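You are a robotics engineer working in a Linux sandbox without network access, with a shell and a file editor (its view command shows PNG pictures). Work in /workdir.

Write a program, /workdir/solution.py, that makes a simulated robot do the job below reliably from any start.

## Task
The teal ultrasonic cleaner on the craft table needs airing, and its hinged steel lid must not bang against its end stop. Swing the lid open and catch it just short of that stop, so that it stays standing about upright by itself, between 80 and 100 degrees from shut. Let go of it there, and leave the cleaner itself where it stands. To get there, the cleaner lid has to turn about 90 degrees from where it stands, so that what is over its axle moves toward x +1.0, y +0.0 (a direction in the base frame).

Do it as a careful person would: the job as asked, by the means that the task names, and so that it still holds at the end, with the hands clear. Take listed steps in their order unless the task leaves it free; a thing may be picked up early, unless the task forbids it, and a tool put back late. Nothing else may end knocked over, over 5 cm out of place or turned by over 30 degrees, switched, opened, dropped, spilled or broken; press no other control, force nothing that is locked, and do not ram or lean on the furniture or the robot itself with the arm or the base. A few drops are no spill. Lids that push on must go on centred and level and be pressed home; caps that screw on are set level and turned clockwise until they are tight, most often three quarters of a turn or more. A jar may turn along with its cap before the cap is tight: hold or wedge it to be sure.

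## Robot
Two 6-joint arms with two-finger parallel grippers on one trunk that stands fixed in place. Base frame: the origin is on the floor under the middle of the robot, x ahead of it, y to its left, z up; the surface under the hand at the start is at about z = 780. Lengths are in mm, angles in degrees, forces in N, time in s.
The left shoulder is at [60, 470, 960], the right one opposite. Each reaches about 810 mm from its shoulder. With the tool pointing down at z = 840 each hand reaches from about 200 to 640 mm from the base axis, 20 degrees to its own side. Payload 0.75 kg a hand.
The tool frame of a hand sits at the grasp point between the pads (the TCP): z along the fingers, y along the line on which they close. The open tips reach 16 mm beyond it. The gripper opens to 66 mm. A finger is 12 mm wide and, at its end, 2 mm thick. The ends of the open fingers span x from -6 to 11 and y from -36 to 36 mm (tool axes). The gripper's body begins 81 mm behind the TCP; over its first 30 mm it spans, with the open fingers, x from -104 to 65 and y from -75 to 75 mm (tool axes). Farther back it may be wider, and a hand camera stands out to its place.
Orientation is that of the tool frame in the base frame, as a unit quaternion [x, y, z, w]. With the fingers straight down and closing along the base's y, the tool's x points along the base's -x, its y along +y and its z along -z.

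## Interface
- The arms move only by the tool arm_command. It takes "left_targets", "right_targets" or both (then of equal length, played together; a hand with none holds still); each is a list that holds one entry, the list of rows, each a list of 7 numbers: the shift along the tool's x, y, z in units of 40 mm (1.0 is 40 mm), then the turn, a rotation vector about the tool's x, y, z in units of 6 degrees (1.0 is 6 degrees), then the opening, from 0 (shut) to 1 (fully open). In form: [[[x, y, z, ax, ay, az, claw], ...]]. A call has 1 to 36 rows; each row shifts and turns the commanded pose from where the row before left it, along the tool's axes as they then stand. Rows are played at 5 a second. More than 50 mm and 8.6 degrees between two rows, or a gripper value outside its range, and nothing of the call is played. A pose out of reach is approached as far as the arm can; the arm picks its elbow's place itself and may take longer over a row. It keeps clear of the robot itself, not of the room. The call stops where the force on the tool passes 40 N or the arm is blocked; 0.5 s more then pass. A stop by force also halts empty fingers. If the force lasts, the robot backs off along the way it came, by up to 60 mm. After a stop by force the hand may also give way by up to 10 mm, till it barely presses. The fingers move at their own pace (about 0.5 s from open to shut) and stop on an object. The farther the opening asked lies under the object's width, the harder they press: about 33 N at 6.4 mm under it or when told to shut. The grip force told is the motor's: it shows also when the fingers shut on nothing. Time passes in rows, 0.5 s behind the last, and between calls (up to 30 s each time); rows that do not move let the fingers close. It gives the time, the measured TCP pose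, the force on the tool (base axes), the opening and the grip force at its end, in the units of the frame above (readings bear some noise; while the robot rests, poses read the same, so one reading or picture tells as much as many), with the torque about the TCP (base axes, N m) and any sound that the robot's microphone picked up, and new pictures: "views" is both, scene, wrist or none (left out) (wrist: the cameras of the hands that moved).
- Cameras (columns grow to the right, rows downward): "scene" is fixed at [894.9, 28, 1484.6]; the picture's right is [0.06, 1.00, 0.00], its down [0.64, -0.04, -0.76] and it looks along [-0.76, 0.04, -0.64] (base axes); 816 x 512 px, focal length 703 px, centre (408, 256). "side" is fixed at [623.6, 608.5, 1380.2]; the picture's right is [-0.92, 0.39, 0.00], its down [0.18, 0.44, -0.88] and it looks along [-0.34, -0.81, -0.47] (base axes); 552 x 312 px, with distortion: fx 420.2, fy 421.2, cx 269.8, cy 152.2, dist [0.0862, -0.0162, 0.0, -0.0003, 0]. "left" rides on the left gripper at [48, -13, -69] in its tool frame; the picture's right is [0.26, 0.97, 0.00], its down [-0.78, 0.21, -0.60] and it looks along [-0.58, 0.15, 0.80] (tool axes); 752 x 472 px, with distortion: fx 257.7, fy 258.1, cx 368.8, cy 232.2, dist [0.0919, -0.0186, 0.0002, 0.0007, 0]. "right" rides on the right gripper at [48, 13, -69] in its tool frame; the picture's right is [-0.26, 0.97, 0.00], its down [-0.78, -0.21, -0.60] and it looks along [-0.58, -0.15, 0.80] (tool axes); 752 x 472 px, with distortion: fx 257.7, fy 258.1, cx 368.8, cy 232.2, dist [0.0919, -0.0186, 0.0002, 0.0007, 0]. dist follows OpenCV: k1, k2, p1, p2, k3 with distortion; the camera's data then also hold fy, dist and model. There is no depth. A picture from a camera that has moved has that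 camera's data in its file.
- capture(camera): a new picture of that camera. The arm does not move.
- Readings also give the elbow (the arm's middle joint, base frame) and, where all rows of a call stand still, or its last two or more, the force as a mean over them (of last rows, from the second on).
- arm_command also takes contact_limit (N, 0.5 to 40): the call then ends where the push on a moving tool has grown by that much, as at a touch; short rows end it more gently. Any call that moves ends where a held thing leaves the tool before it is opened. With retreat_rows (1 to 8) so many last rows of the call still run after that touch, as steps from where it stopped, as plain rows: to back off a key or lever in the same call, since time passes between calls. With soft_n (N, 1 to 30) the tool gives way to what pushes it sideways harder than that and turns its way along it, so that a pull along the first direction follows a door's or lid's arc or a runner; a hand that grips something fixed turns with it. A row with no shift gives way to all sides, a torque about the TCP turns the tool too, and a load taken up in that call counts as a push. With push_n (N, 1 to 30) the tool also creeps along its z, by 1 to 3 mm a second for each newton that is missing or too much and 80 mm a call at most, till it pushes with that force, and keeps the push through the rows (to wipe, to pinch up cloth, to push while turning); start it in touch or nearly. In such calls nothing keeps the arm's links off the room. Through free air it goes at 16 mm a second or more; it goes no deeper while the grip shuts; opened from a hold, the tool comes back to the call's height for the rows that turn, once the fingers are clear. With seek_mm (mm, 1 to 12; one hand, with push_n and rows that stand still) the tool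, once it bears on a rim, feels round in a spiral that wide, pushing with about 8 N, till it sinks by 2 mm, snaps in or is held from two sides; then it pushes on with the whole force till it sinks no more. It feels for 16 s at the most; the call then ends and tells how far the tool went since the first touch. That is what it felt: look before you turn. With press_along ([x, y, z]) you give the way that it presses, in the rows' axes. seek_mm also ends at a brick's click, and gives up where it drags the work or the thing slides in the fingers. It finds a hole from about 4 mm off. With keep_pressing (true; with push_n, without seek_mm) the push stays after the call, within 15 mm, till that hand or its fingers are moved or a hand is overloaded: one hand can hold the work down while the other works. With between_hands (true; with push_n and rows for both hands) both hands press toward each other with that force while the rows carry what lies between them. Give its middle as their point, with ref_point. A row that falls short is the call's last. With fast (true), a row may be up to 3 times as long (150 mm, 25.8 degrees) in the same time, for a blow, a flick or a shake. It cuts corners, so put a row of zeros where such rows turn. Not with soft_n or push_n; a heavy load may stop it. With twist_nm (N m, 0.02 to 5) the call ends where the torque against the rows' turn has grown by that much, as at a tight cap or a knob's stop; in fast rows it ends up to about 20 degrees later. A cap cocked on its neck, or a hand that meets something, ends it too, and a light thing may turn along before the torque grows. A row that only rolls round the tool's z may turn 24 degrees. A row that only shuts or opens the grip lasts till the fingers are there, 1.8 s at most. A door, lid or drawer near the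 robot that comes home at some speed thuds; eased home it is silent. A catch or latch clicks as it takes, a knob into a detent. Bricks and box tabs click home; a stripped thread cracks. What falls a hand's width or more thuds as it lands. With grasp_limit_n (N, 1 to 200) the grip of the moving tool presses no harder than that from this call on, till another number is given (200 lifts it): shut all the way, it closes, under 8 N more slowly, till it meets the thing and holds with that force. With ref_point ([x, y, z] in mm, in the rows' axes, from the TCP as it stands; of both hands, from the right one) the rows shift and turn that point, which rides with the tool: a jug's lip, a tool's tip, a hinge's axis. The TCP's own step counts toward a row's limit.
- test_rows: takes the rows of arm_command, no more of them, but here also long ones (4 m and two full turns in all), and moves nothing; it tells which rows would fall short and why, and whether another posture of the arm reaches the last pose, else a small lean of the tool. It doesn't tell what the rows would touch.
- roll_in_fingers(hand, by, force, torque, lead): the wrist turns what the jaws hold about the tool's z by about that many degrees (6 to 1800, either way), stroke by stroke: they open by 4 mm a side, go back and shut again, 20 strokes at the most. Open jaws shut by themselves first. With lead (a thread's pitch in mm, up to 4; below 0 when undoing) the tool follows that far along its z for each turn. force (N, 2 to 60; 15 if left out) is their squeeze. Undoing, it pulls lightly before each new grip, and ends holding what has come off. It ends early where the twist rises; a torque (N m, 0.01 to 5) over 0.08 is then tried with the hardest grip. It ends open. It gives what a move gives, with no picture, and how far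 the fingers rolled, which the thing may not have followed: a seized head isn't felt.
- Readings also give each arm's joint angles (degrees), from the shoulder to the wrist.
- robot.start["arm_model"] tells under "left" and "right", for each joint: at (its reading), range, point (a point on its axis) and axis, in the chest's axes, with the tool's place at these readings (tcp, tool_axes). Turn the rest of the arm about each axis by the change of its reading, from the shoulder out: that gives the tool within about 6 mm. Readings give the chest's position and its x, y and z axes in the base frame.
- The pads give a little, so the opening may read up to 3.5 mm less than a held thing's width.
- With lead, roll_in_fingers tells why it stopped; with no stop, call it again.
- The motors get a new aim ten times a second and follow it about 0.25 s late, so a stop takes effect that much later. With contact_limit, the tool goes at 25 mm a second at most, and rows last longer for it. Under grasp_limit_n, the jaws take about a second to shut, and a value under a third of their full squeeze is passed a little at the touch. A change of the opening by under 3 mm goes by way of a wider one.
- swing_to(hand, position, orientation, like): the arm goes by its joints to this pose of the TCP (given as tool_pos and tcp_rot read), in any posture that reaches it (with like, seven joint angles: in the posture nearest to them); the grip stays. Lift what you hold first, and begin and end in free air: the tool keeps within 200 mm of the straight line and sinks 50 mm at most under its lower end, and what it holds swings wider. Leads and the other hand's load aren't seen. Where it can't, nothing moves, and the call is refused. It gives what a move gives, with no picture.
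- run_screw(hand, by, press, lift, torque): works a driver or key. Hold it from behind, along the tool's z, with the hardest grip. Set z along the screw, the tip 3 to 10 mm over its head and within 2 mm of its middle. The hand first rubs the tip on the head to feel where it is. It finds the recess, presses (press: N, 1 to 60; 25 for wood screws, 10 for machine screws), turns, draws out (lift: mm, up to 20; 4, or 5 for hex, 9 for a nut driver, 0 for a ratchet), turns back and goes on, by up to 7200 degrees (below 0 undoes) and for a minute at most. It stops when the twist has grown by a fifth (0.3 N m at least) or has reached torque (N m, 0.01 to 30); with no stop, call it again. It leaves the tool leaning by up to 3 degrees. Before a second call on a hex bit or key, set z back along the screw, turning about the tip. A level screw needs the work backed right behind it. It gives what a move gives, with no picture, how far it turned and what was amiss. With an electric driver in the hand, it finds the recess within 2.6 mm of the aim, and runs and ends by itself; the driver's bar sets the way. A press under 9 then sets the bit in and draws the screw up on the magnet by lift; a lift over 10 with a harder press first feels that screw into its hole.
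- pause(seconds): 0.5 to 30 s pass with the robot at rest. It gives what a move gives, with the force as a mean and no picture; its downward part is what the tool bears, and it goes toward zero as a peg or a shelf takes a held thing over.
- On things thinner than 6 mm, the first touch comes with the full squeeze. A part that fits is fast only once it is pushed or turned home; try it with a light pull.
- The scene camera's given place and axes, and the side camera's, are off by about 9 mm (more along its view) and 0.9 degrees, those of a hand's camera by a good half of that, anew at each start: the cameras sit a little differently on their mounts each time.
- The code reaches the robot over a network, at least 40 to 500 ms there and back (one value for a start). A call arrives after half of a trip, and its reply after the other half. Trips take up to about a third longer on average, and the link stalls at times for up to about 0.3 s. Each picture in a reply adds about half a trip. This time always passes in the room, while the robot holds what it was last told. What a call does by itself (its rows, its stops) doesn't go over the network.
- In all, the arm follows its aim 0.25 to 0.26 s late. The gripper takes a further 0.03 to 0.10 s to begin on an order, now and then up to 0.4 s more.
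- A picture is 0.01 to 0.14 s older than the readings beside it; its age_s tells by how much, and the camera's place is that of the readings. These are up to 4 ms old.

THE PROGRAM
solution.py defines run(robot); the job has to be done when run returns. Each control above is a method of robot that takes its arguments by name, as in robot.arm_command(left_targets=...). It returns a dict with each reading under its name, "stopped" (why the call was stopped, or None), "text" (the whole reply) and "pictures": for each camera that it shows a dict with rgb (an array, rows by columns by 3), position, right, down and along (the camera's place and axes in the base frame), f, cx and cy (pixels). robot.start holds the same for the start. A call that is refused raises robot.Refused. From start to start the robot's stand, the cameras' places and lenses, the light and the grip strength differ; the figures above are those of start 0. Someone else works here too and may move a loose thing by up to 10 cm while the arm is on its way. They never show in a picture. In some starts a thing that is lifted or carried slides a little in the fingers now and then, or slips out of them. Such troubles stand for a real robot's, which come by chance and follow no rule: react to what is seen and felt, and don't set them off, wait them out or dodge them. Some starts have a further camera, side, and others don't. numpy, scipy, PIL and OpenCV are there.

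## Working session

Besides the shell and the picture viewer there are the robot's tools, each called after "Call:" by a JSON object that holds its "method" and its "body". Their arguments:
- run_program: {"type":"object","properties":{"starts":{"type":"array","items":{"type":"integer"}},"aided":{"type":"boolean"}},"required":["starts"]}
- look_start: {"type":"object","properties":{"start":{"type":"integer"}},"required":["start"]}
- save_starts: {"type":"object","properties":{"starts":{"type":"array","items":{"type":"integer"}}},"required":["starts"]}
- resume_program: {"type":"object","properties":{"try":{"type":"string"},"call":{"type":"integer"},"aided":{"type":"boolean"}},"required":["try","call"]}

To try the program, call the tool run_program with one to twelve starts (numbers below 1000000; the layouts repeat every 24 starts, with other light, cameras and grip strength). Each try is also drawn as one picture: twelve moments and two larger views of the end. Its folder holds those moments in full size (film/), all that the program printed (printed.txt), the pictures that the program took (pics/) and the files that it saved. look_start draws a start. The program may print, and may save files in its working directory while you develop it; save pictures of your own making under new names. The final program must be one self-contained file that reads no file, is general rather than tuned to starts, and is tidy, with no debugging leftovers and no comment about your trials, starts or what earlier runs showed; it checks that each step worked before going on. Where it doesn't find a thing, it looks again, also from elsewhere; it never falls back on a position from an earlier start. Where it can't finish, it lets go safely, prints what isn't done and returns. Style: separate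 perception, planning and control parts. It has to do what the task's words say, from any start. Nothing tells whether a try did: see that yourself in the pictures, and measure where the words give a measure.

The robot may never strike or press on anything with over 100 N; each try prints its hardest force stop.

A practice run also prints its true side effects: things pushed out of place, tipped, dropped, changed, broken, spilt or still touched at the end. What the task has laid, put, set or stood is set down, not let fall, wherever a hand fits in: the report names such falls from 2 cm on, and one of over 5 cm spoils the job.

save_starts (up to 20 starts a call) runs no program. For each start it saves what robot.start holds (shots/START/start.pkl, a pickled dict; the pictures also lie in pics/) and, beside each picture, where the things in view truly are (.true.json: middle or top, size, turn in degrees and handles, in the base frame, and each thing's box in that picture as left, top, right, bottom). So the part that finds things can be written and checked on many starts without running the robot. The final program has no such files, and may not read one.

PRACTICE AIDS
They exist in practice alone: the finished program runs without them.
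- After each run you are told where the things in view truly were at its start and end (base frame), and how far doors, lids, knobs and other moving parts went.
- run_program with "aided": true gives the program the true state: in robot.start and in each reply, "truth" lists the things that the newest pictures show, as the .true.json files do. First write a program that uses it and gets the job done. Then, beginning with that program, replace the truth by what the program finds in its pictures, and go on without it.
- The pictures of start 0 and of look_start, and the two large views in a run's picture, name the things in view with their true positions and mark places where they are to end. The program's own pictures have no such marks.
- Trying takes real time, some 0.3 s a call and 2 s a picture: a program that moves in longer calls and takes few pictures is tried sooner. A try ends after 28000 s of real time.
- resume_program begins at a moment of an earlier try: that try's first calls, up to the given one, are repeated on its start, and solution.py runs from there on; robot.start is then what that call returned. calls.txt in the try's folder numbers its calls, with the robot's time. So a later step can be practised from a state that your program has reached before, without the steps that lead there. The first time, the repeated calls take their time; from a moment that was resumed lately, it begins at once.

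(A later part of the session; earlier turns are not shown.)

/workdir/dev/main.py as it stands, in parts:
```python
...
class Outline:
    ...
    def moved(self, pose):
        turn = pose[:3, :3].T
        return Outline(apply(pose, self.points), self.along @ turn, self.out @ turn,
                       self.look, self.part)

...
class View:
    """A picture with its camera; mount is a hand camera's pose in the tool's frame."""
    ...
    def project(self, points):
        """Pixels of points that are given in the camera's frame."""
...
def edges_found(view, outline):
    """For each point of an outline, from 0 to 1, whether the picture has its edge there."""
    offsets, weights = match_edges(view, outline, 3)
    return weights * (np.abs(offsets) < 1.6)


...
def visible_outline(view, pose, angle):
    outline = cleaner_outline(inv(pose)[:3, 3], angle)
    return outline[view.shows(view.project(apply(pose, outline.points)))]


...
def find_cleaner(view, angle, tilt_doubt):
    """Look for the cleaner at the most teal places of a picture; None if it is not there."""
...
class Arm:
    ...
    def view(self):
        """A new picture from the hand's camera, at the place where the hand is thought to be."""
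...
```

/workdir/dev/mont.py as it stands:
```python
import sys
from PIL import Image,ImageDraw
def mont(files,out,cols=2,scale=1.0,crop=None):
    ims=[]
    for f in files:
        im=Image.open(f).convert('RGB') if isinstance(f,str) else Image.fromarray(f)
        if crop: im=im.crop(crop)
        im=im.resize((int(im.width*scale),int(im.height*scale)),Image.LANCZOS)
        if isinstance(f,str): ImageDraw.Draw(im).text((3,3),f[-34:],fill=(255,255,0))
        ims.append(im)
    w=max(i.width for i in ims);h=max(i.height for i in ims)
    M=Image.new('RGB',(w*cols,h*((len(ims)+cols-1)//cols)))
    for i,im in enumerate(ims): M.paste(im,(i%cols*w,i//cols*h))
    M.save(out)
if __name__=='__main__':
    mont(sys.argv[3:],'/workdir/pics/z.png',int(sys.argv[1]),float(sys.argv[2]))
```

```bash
    return [hand_pose((x, sign * y, 1060), 30) for x, y in ((260, 200), (260, 40), (360, 120))]


# ======================================================================================
# Control
# ======================================================================================

class Arm:
    """Moves one hand to true poses, making up for joint friction and for reading errors."""
    # How far a joint's aim has to lead it when it turns backward (first row) and forward.
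    LEADS = ((-0.25, -1.6, -0.6, -0.5, -0.3, -0.35), (0.15, 0.6, 0.65, 0.4, 0.25, 0.45))

    def __init__(self, robot, side):
        self.robot, self.side, self.reply = robot, side, robot.start
        self.kinematics = Kinematics(robot.start, side)
        self.leads = np.array(self.LEADS)
        self.aim, self.claw = self.read_pose(), 1.0
        self.mount = None
        self.shift_error, self.turn_error = np.zeros(3), np.zeros(3)

    def reading(self, name):
        return self.reply[f"{self.side}_{name}"]

    def read_pose(self):
        turn = Rotation.from_quat(self.reading("tcp_rot")).as_rotvec(degrees=True)
        return frame(turn, self.reading("tool_pos"))

    def joints(self, pose):
        near = np.array(self.reading("joint angles"))[self.kinematics.used]
        return self.kinematics.inverse(pose, near)[0]

    def as_read(self, pose, sign=1):
        """What the robot reads when the hand is truly at this pose (sign -1: the reverse)."""
        turned = frame(sign * self.turn_error) @ pose
        return frame(turn_of(turned), pose[:3, 3] + sign * self.shift_error)

    def pose(self):
        return self.as_read(self.read_pose(), -1)

    def is_at(self, pose):
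        """Learn the readings' error from the hand's true pose."""
        self.shift_error = self.read_pose()[:3, 3] - pose[:3, 3]
        self.turn_error = turn_of(self.read_pose() @ inv(pose))

    def track(self, poses, step=25):
        path = [self.read_pose()]
        for pose in poses:
            path += between(path[-1], self.as_read(pose), step, step / 4)
        return self.kinematics.follow(path[1:], self.joints(path[0]))

    def move(self, poses, step=25):
        """Go through the poses, by at most step mm a row."""
        track = self.track(poses, step)
        if track is None:
            raise Setback("the next pose is out of reach")
        joints = first = self.joints(self.read_pose())
        lead, aims = self.joints(self.aim) - joints, []
        for target in track:
            lead = np.clip(lead + 6 * (target - joints) * np.ptp(self.leads, axis=0), *self.leads)
            joints = target
            aims.append(self.kinematics.forward(joints + lead)[0])
        self.play(aims)
        shortfall = np.clip(joints - self.joints(self.read_pose()), -0.4, 0.4)
        self.leads += 0.7 * shortfall * (lead == self.leads) * (np.abs(joints - first) > 0.5)

    def grip(self, claw, force):
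        self.claw = claw
        self.play([self.aim] * 3, grasp_limit_n=force)

    def play(self, aims, **options):
        rows = []
        for aim in aims:
            for pose in between(self.aim, aim, 45, 8):
                step, self.aim = inv(self.aim) @ pose, pose
                rows.append([*(step[:3, 3] / 40).tolist(), *(turn_of(step) / 6).tolist(), self.claw])
        for first in range(0, len(rows), 36):
            targets = {f"{self.side}_targets": [rows[first:first + 36]]}
            self.reply = self.robot.arm_command(**targets, **options)
            if self.reply["stopped"]:
                self.aim = self.read_pose()
                raise Setback(f"the {self.side} arm was stopped: {self.reply['stopped']}")

    def view(self):
        """A new picture from the hand's camera, at the place where the hand is thought to be."""
        self.reply = self.robot.capture(camera=self.side)
        picture = self.reply["pictures"][self.side]
        if self.mount is None:
            plain = View(picture)
            self.mount = calibrate_mount(plain, inv(self.read_pose()) @ plain.pose)
            if self.mount is None:
                return None
        view = View(picture, self.mount)
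        view.pose = self.pose() @ self.mount
        return view


class LidJob:
    """Looks, takes the step that the lid's angle calls for, and looks again."""
    ROUNDS = 8
    PINCH_FORCE, TAB_WIDTHS = 8, (27, 36)
    FIRST_LOOK, NEXT_LOOK = Doubt((54, 54, 36), 8, 4), Doubt((18, 18, 12), 0, 1.5)

    def __init__(self, robot):
        self.robot = robot
        self.arms = {side: Arm(robot, side) for side in ("left", "right")}
        self.arm = None
        self.cleaner, self.angle = None, 0.0
        self.fixed_camera, self.fixed_pose = None, None

    def run(self):
        trouble = "the lid is not upright yet"
        for _ in range(self.ROUNDS):
            try:
                if self.cleaner is None:
                    self.locate()
                self.survey()
                if self.angle >= UPRIGHT_RANGE[0]:
                    return self.report()
                if self.angle < ROOM_BELOW:
                    self.lift_by_tab()
                self.carry_upright()
            except Setback as setback:
                trouble = str(setback)
                print(f"Setback: {trouble}.")
                self.withdraw()
        print(f"Not done: {trouble}. The lid was last seen at {self.angle:.0f} degrees.")

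    def report(self):
        if self.angle <= UPRIGHT_RANGE[1]:
            print(f"Done: the lid stands by itself at {self.angle:.1f} degrees.")
        else:
            print(f"Not done: the lid stands at {self.angle:.1f} degrees, too far back.")

    # ---- finding and measuring

    def locate(self):
        """Find the cleaner on the table and give the job to the nearer arm."""
        for camera, view in self.search_views():
            seen = view and find_cleaner(view, self.angle, 4 if camera in self.arms else 1)
            if seen:
                break
        else:
            raise Setback("the cleaner is not to be seen")
        pose = view.pose @ seen.pose
        self.cleaner, self.angle = frame((0, 0, heading(pose)), pose[:3, 3]), seen.angle
        if camera not in self.arms:
            self.fixed_camera, self.fixed_pose = camera, seen.pose
        near, far = ("left", "right") if pose[1, 3] > 0 else ("right", "left")
        self.arm = self.arms[near]
        self.arms[far].move([parking_pose(far)])
        print(f"The cleaner's hinge is at {pose[:3, 3].round()}; the {near} hand opens it.")

    def search_views(self):
        """The fixed cameras, then the same with the hands aside, then the hands' cameras."""
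        fixed = [camera for camera in ("scene", "side") if camera in self.robot.start["pictures"]]
        for camera in fixed:
            yield camera, self.fixed_view(camera)
        for side, arm in self.arms.items():
            arm.is_at(arm.read_pose())
            arm.move([parking_pose(side)])
        for camera in fixed:
            yield camera, self.fixed_view(camera)
        for side, arm in self.arms.items():
            for pose in search_poses(side):
                arm.move([pose])
                yield side, arm.view()
            arm.move([parking_pose(side)])

    def fixed_view(self, camera):
        return View(self.robot.capture(camera=camera)["pictures"][camera])

    def measure(self, doubt, angle_doubt):
        """Measure the lid and the hand against the cleaner; False if the picture is unclear."""
        view = self.arm.view()
        seen = view and sight_cleaner(view, inv(view.pose) @ self.cleaner, self.angle, doubt,
                                      angle_doubt)
        if not seen or seen.lid_support < 0.4:
            return False
        hand = inv(self.arm.mount @ seen.pose)
        # A turn about the vertical beyond what the readings can be off is the cleaner's own.
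        yaw = heading(self.arm.read_pose() @ inv(self.cleaner @ hand))
        self.cleaner = self.cleaner @ frame((0, 0, yaw - np.clip(yaw, -7, 7)))
        self.arm.is_at(self.cleaner @ hand)
        self.angle = seen.angle
        return True

    def confirm(self, angle_doubt):
        if not self.measure(self.NEXT_LOOK, angle_doubt):
            raise Setback("the cleaner does not look as expected")

    def survey(self):
        """Measure from well clear of the lid, from other places too if need be."""
        for pose in overview_poses():
            if self.can_reach([pose]):
                self.move([pose])
                if self.measure(self.FIRST_LOOK, END_STOP):
                    return print(f"The lid is at {self.angle:.1f} degrees.")
        self.cleaner = None
        raise Setback("the hand's camera does not show the cleaner")

    def angle_from_afar(self, expected):
        """The lid's angle as the fixed camera sees it, or None."""
        if self.fixed_camera is None:
            return None
        seen = sight_cleaner(self.fixed_view(self.fixed_camera), self.fixed_pose, expected,
                             Doubt((6, 6, 0), 0, 0.3), 12)
        return seen.angle if seen and seen.lid_support > 0.5 else None

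    # ---- moving, in the cleaner's frame

    def hand(self):
        return inv(self.cleaner) @ self.arm.pose()

    def can_reach(self, poses):
        return self.arm.track([self.cleaner @ pose for pose in poses]) is not None

    def move(self, poses, step=25):
        self.arm.move([self.cleaner @ pose for pose in poses], step)

    def lift_by_tab(self):
        tilt = self.choose_tilt()
        self.reach_tab(tilt)
        self.arm.grip(0.0, self.PINCH_FORCE)
        self.check_hold("the fingers missed the tab")
        held = apply(swing(-self.angle) @ self.hand(), PINCH_POINT)
        self.move(lift_poses(self.angle, tilt, held))
        self.angle = LIFTED
        self.check_hold("the tab slipped out of the fingers")
        self.arm.grip(1.0, 200)
        self.move([leave_tab_pose(self.hand())], 10)

    def choose_tilt(self):
        """The steepest tilt of the hand at which the arm reaches the whole lift."""
        for tilt in (50, 58, 66, 74):
            path = approach_poses(self.angle, tilt) + lift_poses(self.angle, tilt)
            if self.can_reach(path + [leave_tab_pose(path[-1])]):
                return tilt
        raise Setback("the tab is out of reach")

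    def reach_tab(self, tilt):
        """Close in on the tab, correcting at each station, until it lies between the pads."""
        for station, step in ((0, 25), (1, 10), (2, 5), (2, 5), (2, 5), (2, 5)):
            self.move([approach_poses(self.angle, tilt)[station]], step)
            self.confirm(3)
            miss = apply(swing(-self.angle) @ self.hand(), PINCH_POINT) - TAB_POINT
            if station == 2 and np.all(np.abs(miss) < (3, 1.8, 3)):
                return
        if norm(miss) > 5:
            raise Setback("the hand does not settle on the tab")

    def check_hold(self, complaint):
        if not self.TAB_WIDTHS[0] < self.arm.reading("grip_width") < self.TAB_WIDTHS[1]:
            raise Setback(complaint)

    def carry_upright(self):
        """Guide the lid up from below; pause short of upright to measure what is left."""
        self.move([before_gap_pose()])
        self.confirm(20)
        if self.angle < ROOM_BELOW:
            raise Setback("the lid is too low for the fingers to get under it")
        below, pause = self.angle - 11, max(self.angle, UPRIGHT - 12)
        self.move(push_poses(below, below)[-1:], 12)
        self.move(push_poses(below, pause))
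        self.angle = self.angle_from_afar(pause) or pause + 2
        self.move(push_poses(pause, pause + min(UPRIGHT - self.angle, 18)), 1.5)
        self.angle = UPRIGHT
        self.move([frame(shift=(-50, 0, 0)) @ self.hand()], 10)

    def withdraw(self):
        """Let go and back off along the fingers, as far as the arm can."""
        if self.arm is None:
            return
        try:
            self.arm.grip(1.0, 200)
            for back in (50, 35, 20):
                clear = self.arm.pose() @ frame((0, -10, 0), (0, 0, -back))
                if self.arm.track([clear]):
                    return self.arm.move([clear], 10)
        except Setback as setback:
            print(f"Setback while backing off: {setback}.")


def run(robot):
    LidJob(robot).run()
E
cat > dev/rec.py <<'E'


# ---- development recorder
import pickle, time as _time, os as _os
_run = run
class _Proxy:
    def __init__(s, r): s.r, s.start, s.Refused, s.last, s.truth = r, r.start, r.Refused, None, {}
    def __getattr__(s, name):
        def call(**k):
            L = getattr(s.r, name)(**k); s.last = L
            if L.get('pictures'):
                for t in L.get('truth', []): s.truth[t['name']] = t
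            return L
        return call
def run(robot):
    global print, sight_cleaner
    key = int(robot.start['pictures']['scene']['position'][0] * 10)
    out = open(f'/workdir/data/TAG_{key}.txt', 'w'); log = []; P = _Proxy(robot)
    np.set_printoptions(precision=1, suppress=True)
    def print(*a): out.write(' '.join(map(str, a)) + '\n'); out.flush()
    job = LidJob(P); _sight = sight_cleaner
    def sight_cleaner(view, guess, angle, doubt, angle_doubt=END_STOP):
        s = _sight(view, guess, angle, doubt, angle_doubt)
        (cam, pic), = P.last['pictures'].items()
        l, c = P.truth.get('cleaner lid', {}), P.truth.get('ultrasonic cleaner', {})
        mount = job.arms[cam].mount if cam in job.arms else None
        log.append(dict(cam=cam, pic=dict(pic), mount=mount, guess=guess, angle=angle, doubt=tuple(vars(doubt).values()), angle_doubt=angle_doubt, true=l.get('now'), pivot=l.get('pivot'), pose=s and s.pose, time=P.last['time']))
        msg = f"  {P.last['time']:5.1f} {cam:5} true {l.get('now')} {c.get('centre')} {c.get('yaw')} "
        if s:
            D = inv(guess) @ s.pose
            msg += f"seen {s.angle:.1f} sup {s.body_support:.2f} {s.lid_support:.2f} d {apply(D, [-100,0,0]) - [-100,0,0]} {turn_of(D)}"
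            if mount is not None: msg += f" pinch {apply(swing(-s.angle) @ inv(mount @ s.pose), PINCH_POINT) - TAB_POINT}"
        print(msg)
        return s
    _grip = Arm.grip
    def grip(s, claw, force):
        w = s.reading('grip_width'); _grip(s, claw, force)
        print('  grip', w, '->', s.reading('grip_width'), s.reading('finger_force'), 'elbow', s.reading('joint angles')[3], s.reading('contact_force'))
        if 'truth' in robot.start:
            P.capture(camera='scene'); print('   ', P.truth['cleaner lid']['now'], P.truth['ultrasonic cleaner']['centre'], P.truth['ultrasonic cleaner']['yaw'])
    Arm.grip = grip
    #HOOK
    try: job.run()
    finally: pickle.dump(log, open(f'/workdir/data/TAG_{key}.pkl', 'wb'))
E
cat > dev/mk.sh <<'E'
#!/bin/bash
cd /workdir; (cat dev/main.py; sed "s/TAG/$1/g" dev/rec.py) > solution.py
if [ -n "$2" ]; then python3 - "$2" <<'P'
import sys
s=open('/workdir/solution.py').read();h=open(sys.argv[1]).read()
open('/workdir/solution.py','w').write(s.replace('    #HOOK\n',''.join('    '+l+'\n' for l in h.splitlines())))
P
fi
E
chmod +x dev/mk.sh; cat > dev/t5.py <<'E'
import sys,pickle,json,time;sys.path.insert(0,'dev')
from main import *
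np.set_printoptions(precision=1,suppress=True,linewidth=170)
for cam in sys.argv[1:]:
    E=[];t=time.time();miss=[]
    for s in range(40):
        d=pickle.load(open(f'shots/{s}/start.pkl','rb'))
        piv=json.load(open(f'shots/{s}/pics/000_scene.true.json'))['things'][0]['pivot']
        v=View(d['pictures'][cam]);r=find_cleaner(v,0,1)
        if r: T=v.pose@r.pose;E.append([s,*(T[:3,3]-piv),heading(T),r.angle,r.body_support*100,r.lid_support*100])
        else: miss.append(s)
    E=np.array(E);print(cam,'miss',miss,'t',(time.time()-t)/40);print(E.mean(0),E.std(0),E.min(0),E.max(0),sep='\n')
    print(E[(np.abs(E[:,1:4]).max(1)>30)|(E[:,5]>3)|(abs(E[:,4])>3)])
E
python3 dev/t5.py scene side
```

```text
scene miss [] t 2.340639466047287
[19.5 -1.   0.6  3.5 -0.1  2.9 99.3 78.1]
[11.5 11.3  8.7  9.8  0.5 16.4  1.3 15.4]
[  0.  -31.6 -20.2 -14.1  -1.1   0.   93.   18.5]
[ 39.   20.1  19.8  21.2   1.3 105.  100.  100. ]
[[  5.  -31.6 -10.   -4.6  -0.6   0.4  98.4  69. ]
 [ 17.    6.8 -10.   17.7  -0.9 105.  100.   54.2]
 [ 23.  -11.8  -7.5  -8.5   0.    4.9  99.   18.5]]
side miss [36] t 2.3439540445804594
[19.1 -0.2 -0.   2.3 -0.1  4.6 93.5 76.6]
[11.4  5.7  6.2  7.2  0.4 13.4  7.9 15.5]
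[  0.  -10.7 -12.4 -12.8  -1.    0.   66.5  40.8]
[ 39.   11.8  11.8  19.9   0.7  63.3 100.  100. ]
[[  1.   -7.8 -10.6   7.6  -0.   60.6  71.1  54.2]
 [  2.   -0.1   0.7   8.1   0.4   3.3  99.   67. ]
 [  3.   -0.6   0.3   4.5  -0.4   3.8 100.   66.8]
 [  7.    8.    2.1   1.8   0.2   3.4 100.   66. ]
 [ 13.   -0.8  -5.3  -1.1  -0.7   4.8  99.5  59.3]
 [ 15.  -10.5  11.8  19.9   0.1   3.5  95.5  66.2]
 [ 18.   -8.2  -9.5  -1.8  -0.5   3.1  96.4  71. ]
 [ 22.    0.9   3.6  -4.   -0.1   3.1 100.   67.4]
 [ 26.   -4.5   8.9  -3.5  -0.2  63.3  66.5  40.8]
 [ 31.    2.9   7.    3.2  -0.7   3.6  97.6  70.2]
 [ 35.   -6.8  -4.9  -4.9   0.5   3.7  98.   70.4]]
```

```bash
cd /workdir; ls dev data; cat > dev/viz.py <<'E'
from main import *
def draw(view,rgb,pose,angle,scale=2,size=(640,380)):
    o=visible_outline(view,pose,angle).moved(pose);hit=edges_found(view,o)
    im=cv2.resize((255*(rgb/255.)**.7).astype(np.uint8),None,fx=scale,fy=scale,interpolation=cv2.INTER_CUBIC)
    P=view.project(o.points)
    for p,h in zip(P,hit): cv2.circle(im,tuple(np.round((p+.5)*scale-.5).astype(int)),1,(0,255,0) if h>.5 else (255,0,0),-1)
    c=(P.min(0)+P.max(0))/2*scale;w,h=size
    x0=int(np.clip(c[0]-w/2,0,max(0,im.shape[1]-w)));y0=int(np.clip(c[1]-h/2,0,max(0,im.shape[0]-h)))
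    return im[y0:y0+h,x0:x0+w]
E
cat > dev/t6.py <<'E'
import sys,pickle;sys.path.insert(0,'dev')
from viz import *
from mont import mont
ims=[]
for s,cam in ((17,'scene'),(23,'scene'),(1,'side'),(26,'side')):
    p=pickle.load(open(f'shots/{s}/start.pkl','rb'))['pictures'][cam];v=View(p);r=find_cleaner(v,0,1)
    ims.append(draw(v,p['rgb'],r.pose,r.angle,2,(440,440)))
mont(ims,'pics/z.png',4,.8)
E
python3 dev/t6.py
```

```text
data:
a_6725.pkl
a_6725.txt
a_7833.pkl
a_7833.txt
b_6725.pkl
b_6725.txt

dev:
__pycache__
aided1.py
an.py
ctl.py
id_2683.pkl
id_2770.pkl
id_2956.pkl
k2.py
kin.py
lib.py
main.py
mk.sh
mont.py
per.py
rec.py
t1.py
t2.py
t3.py
t4.py
t5.py
```

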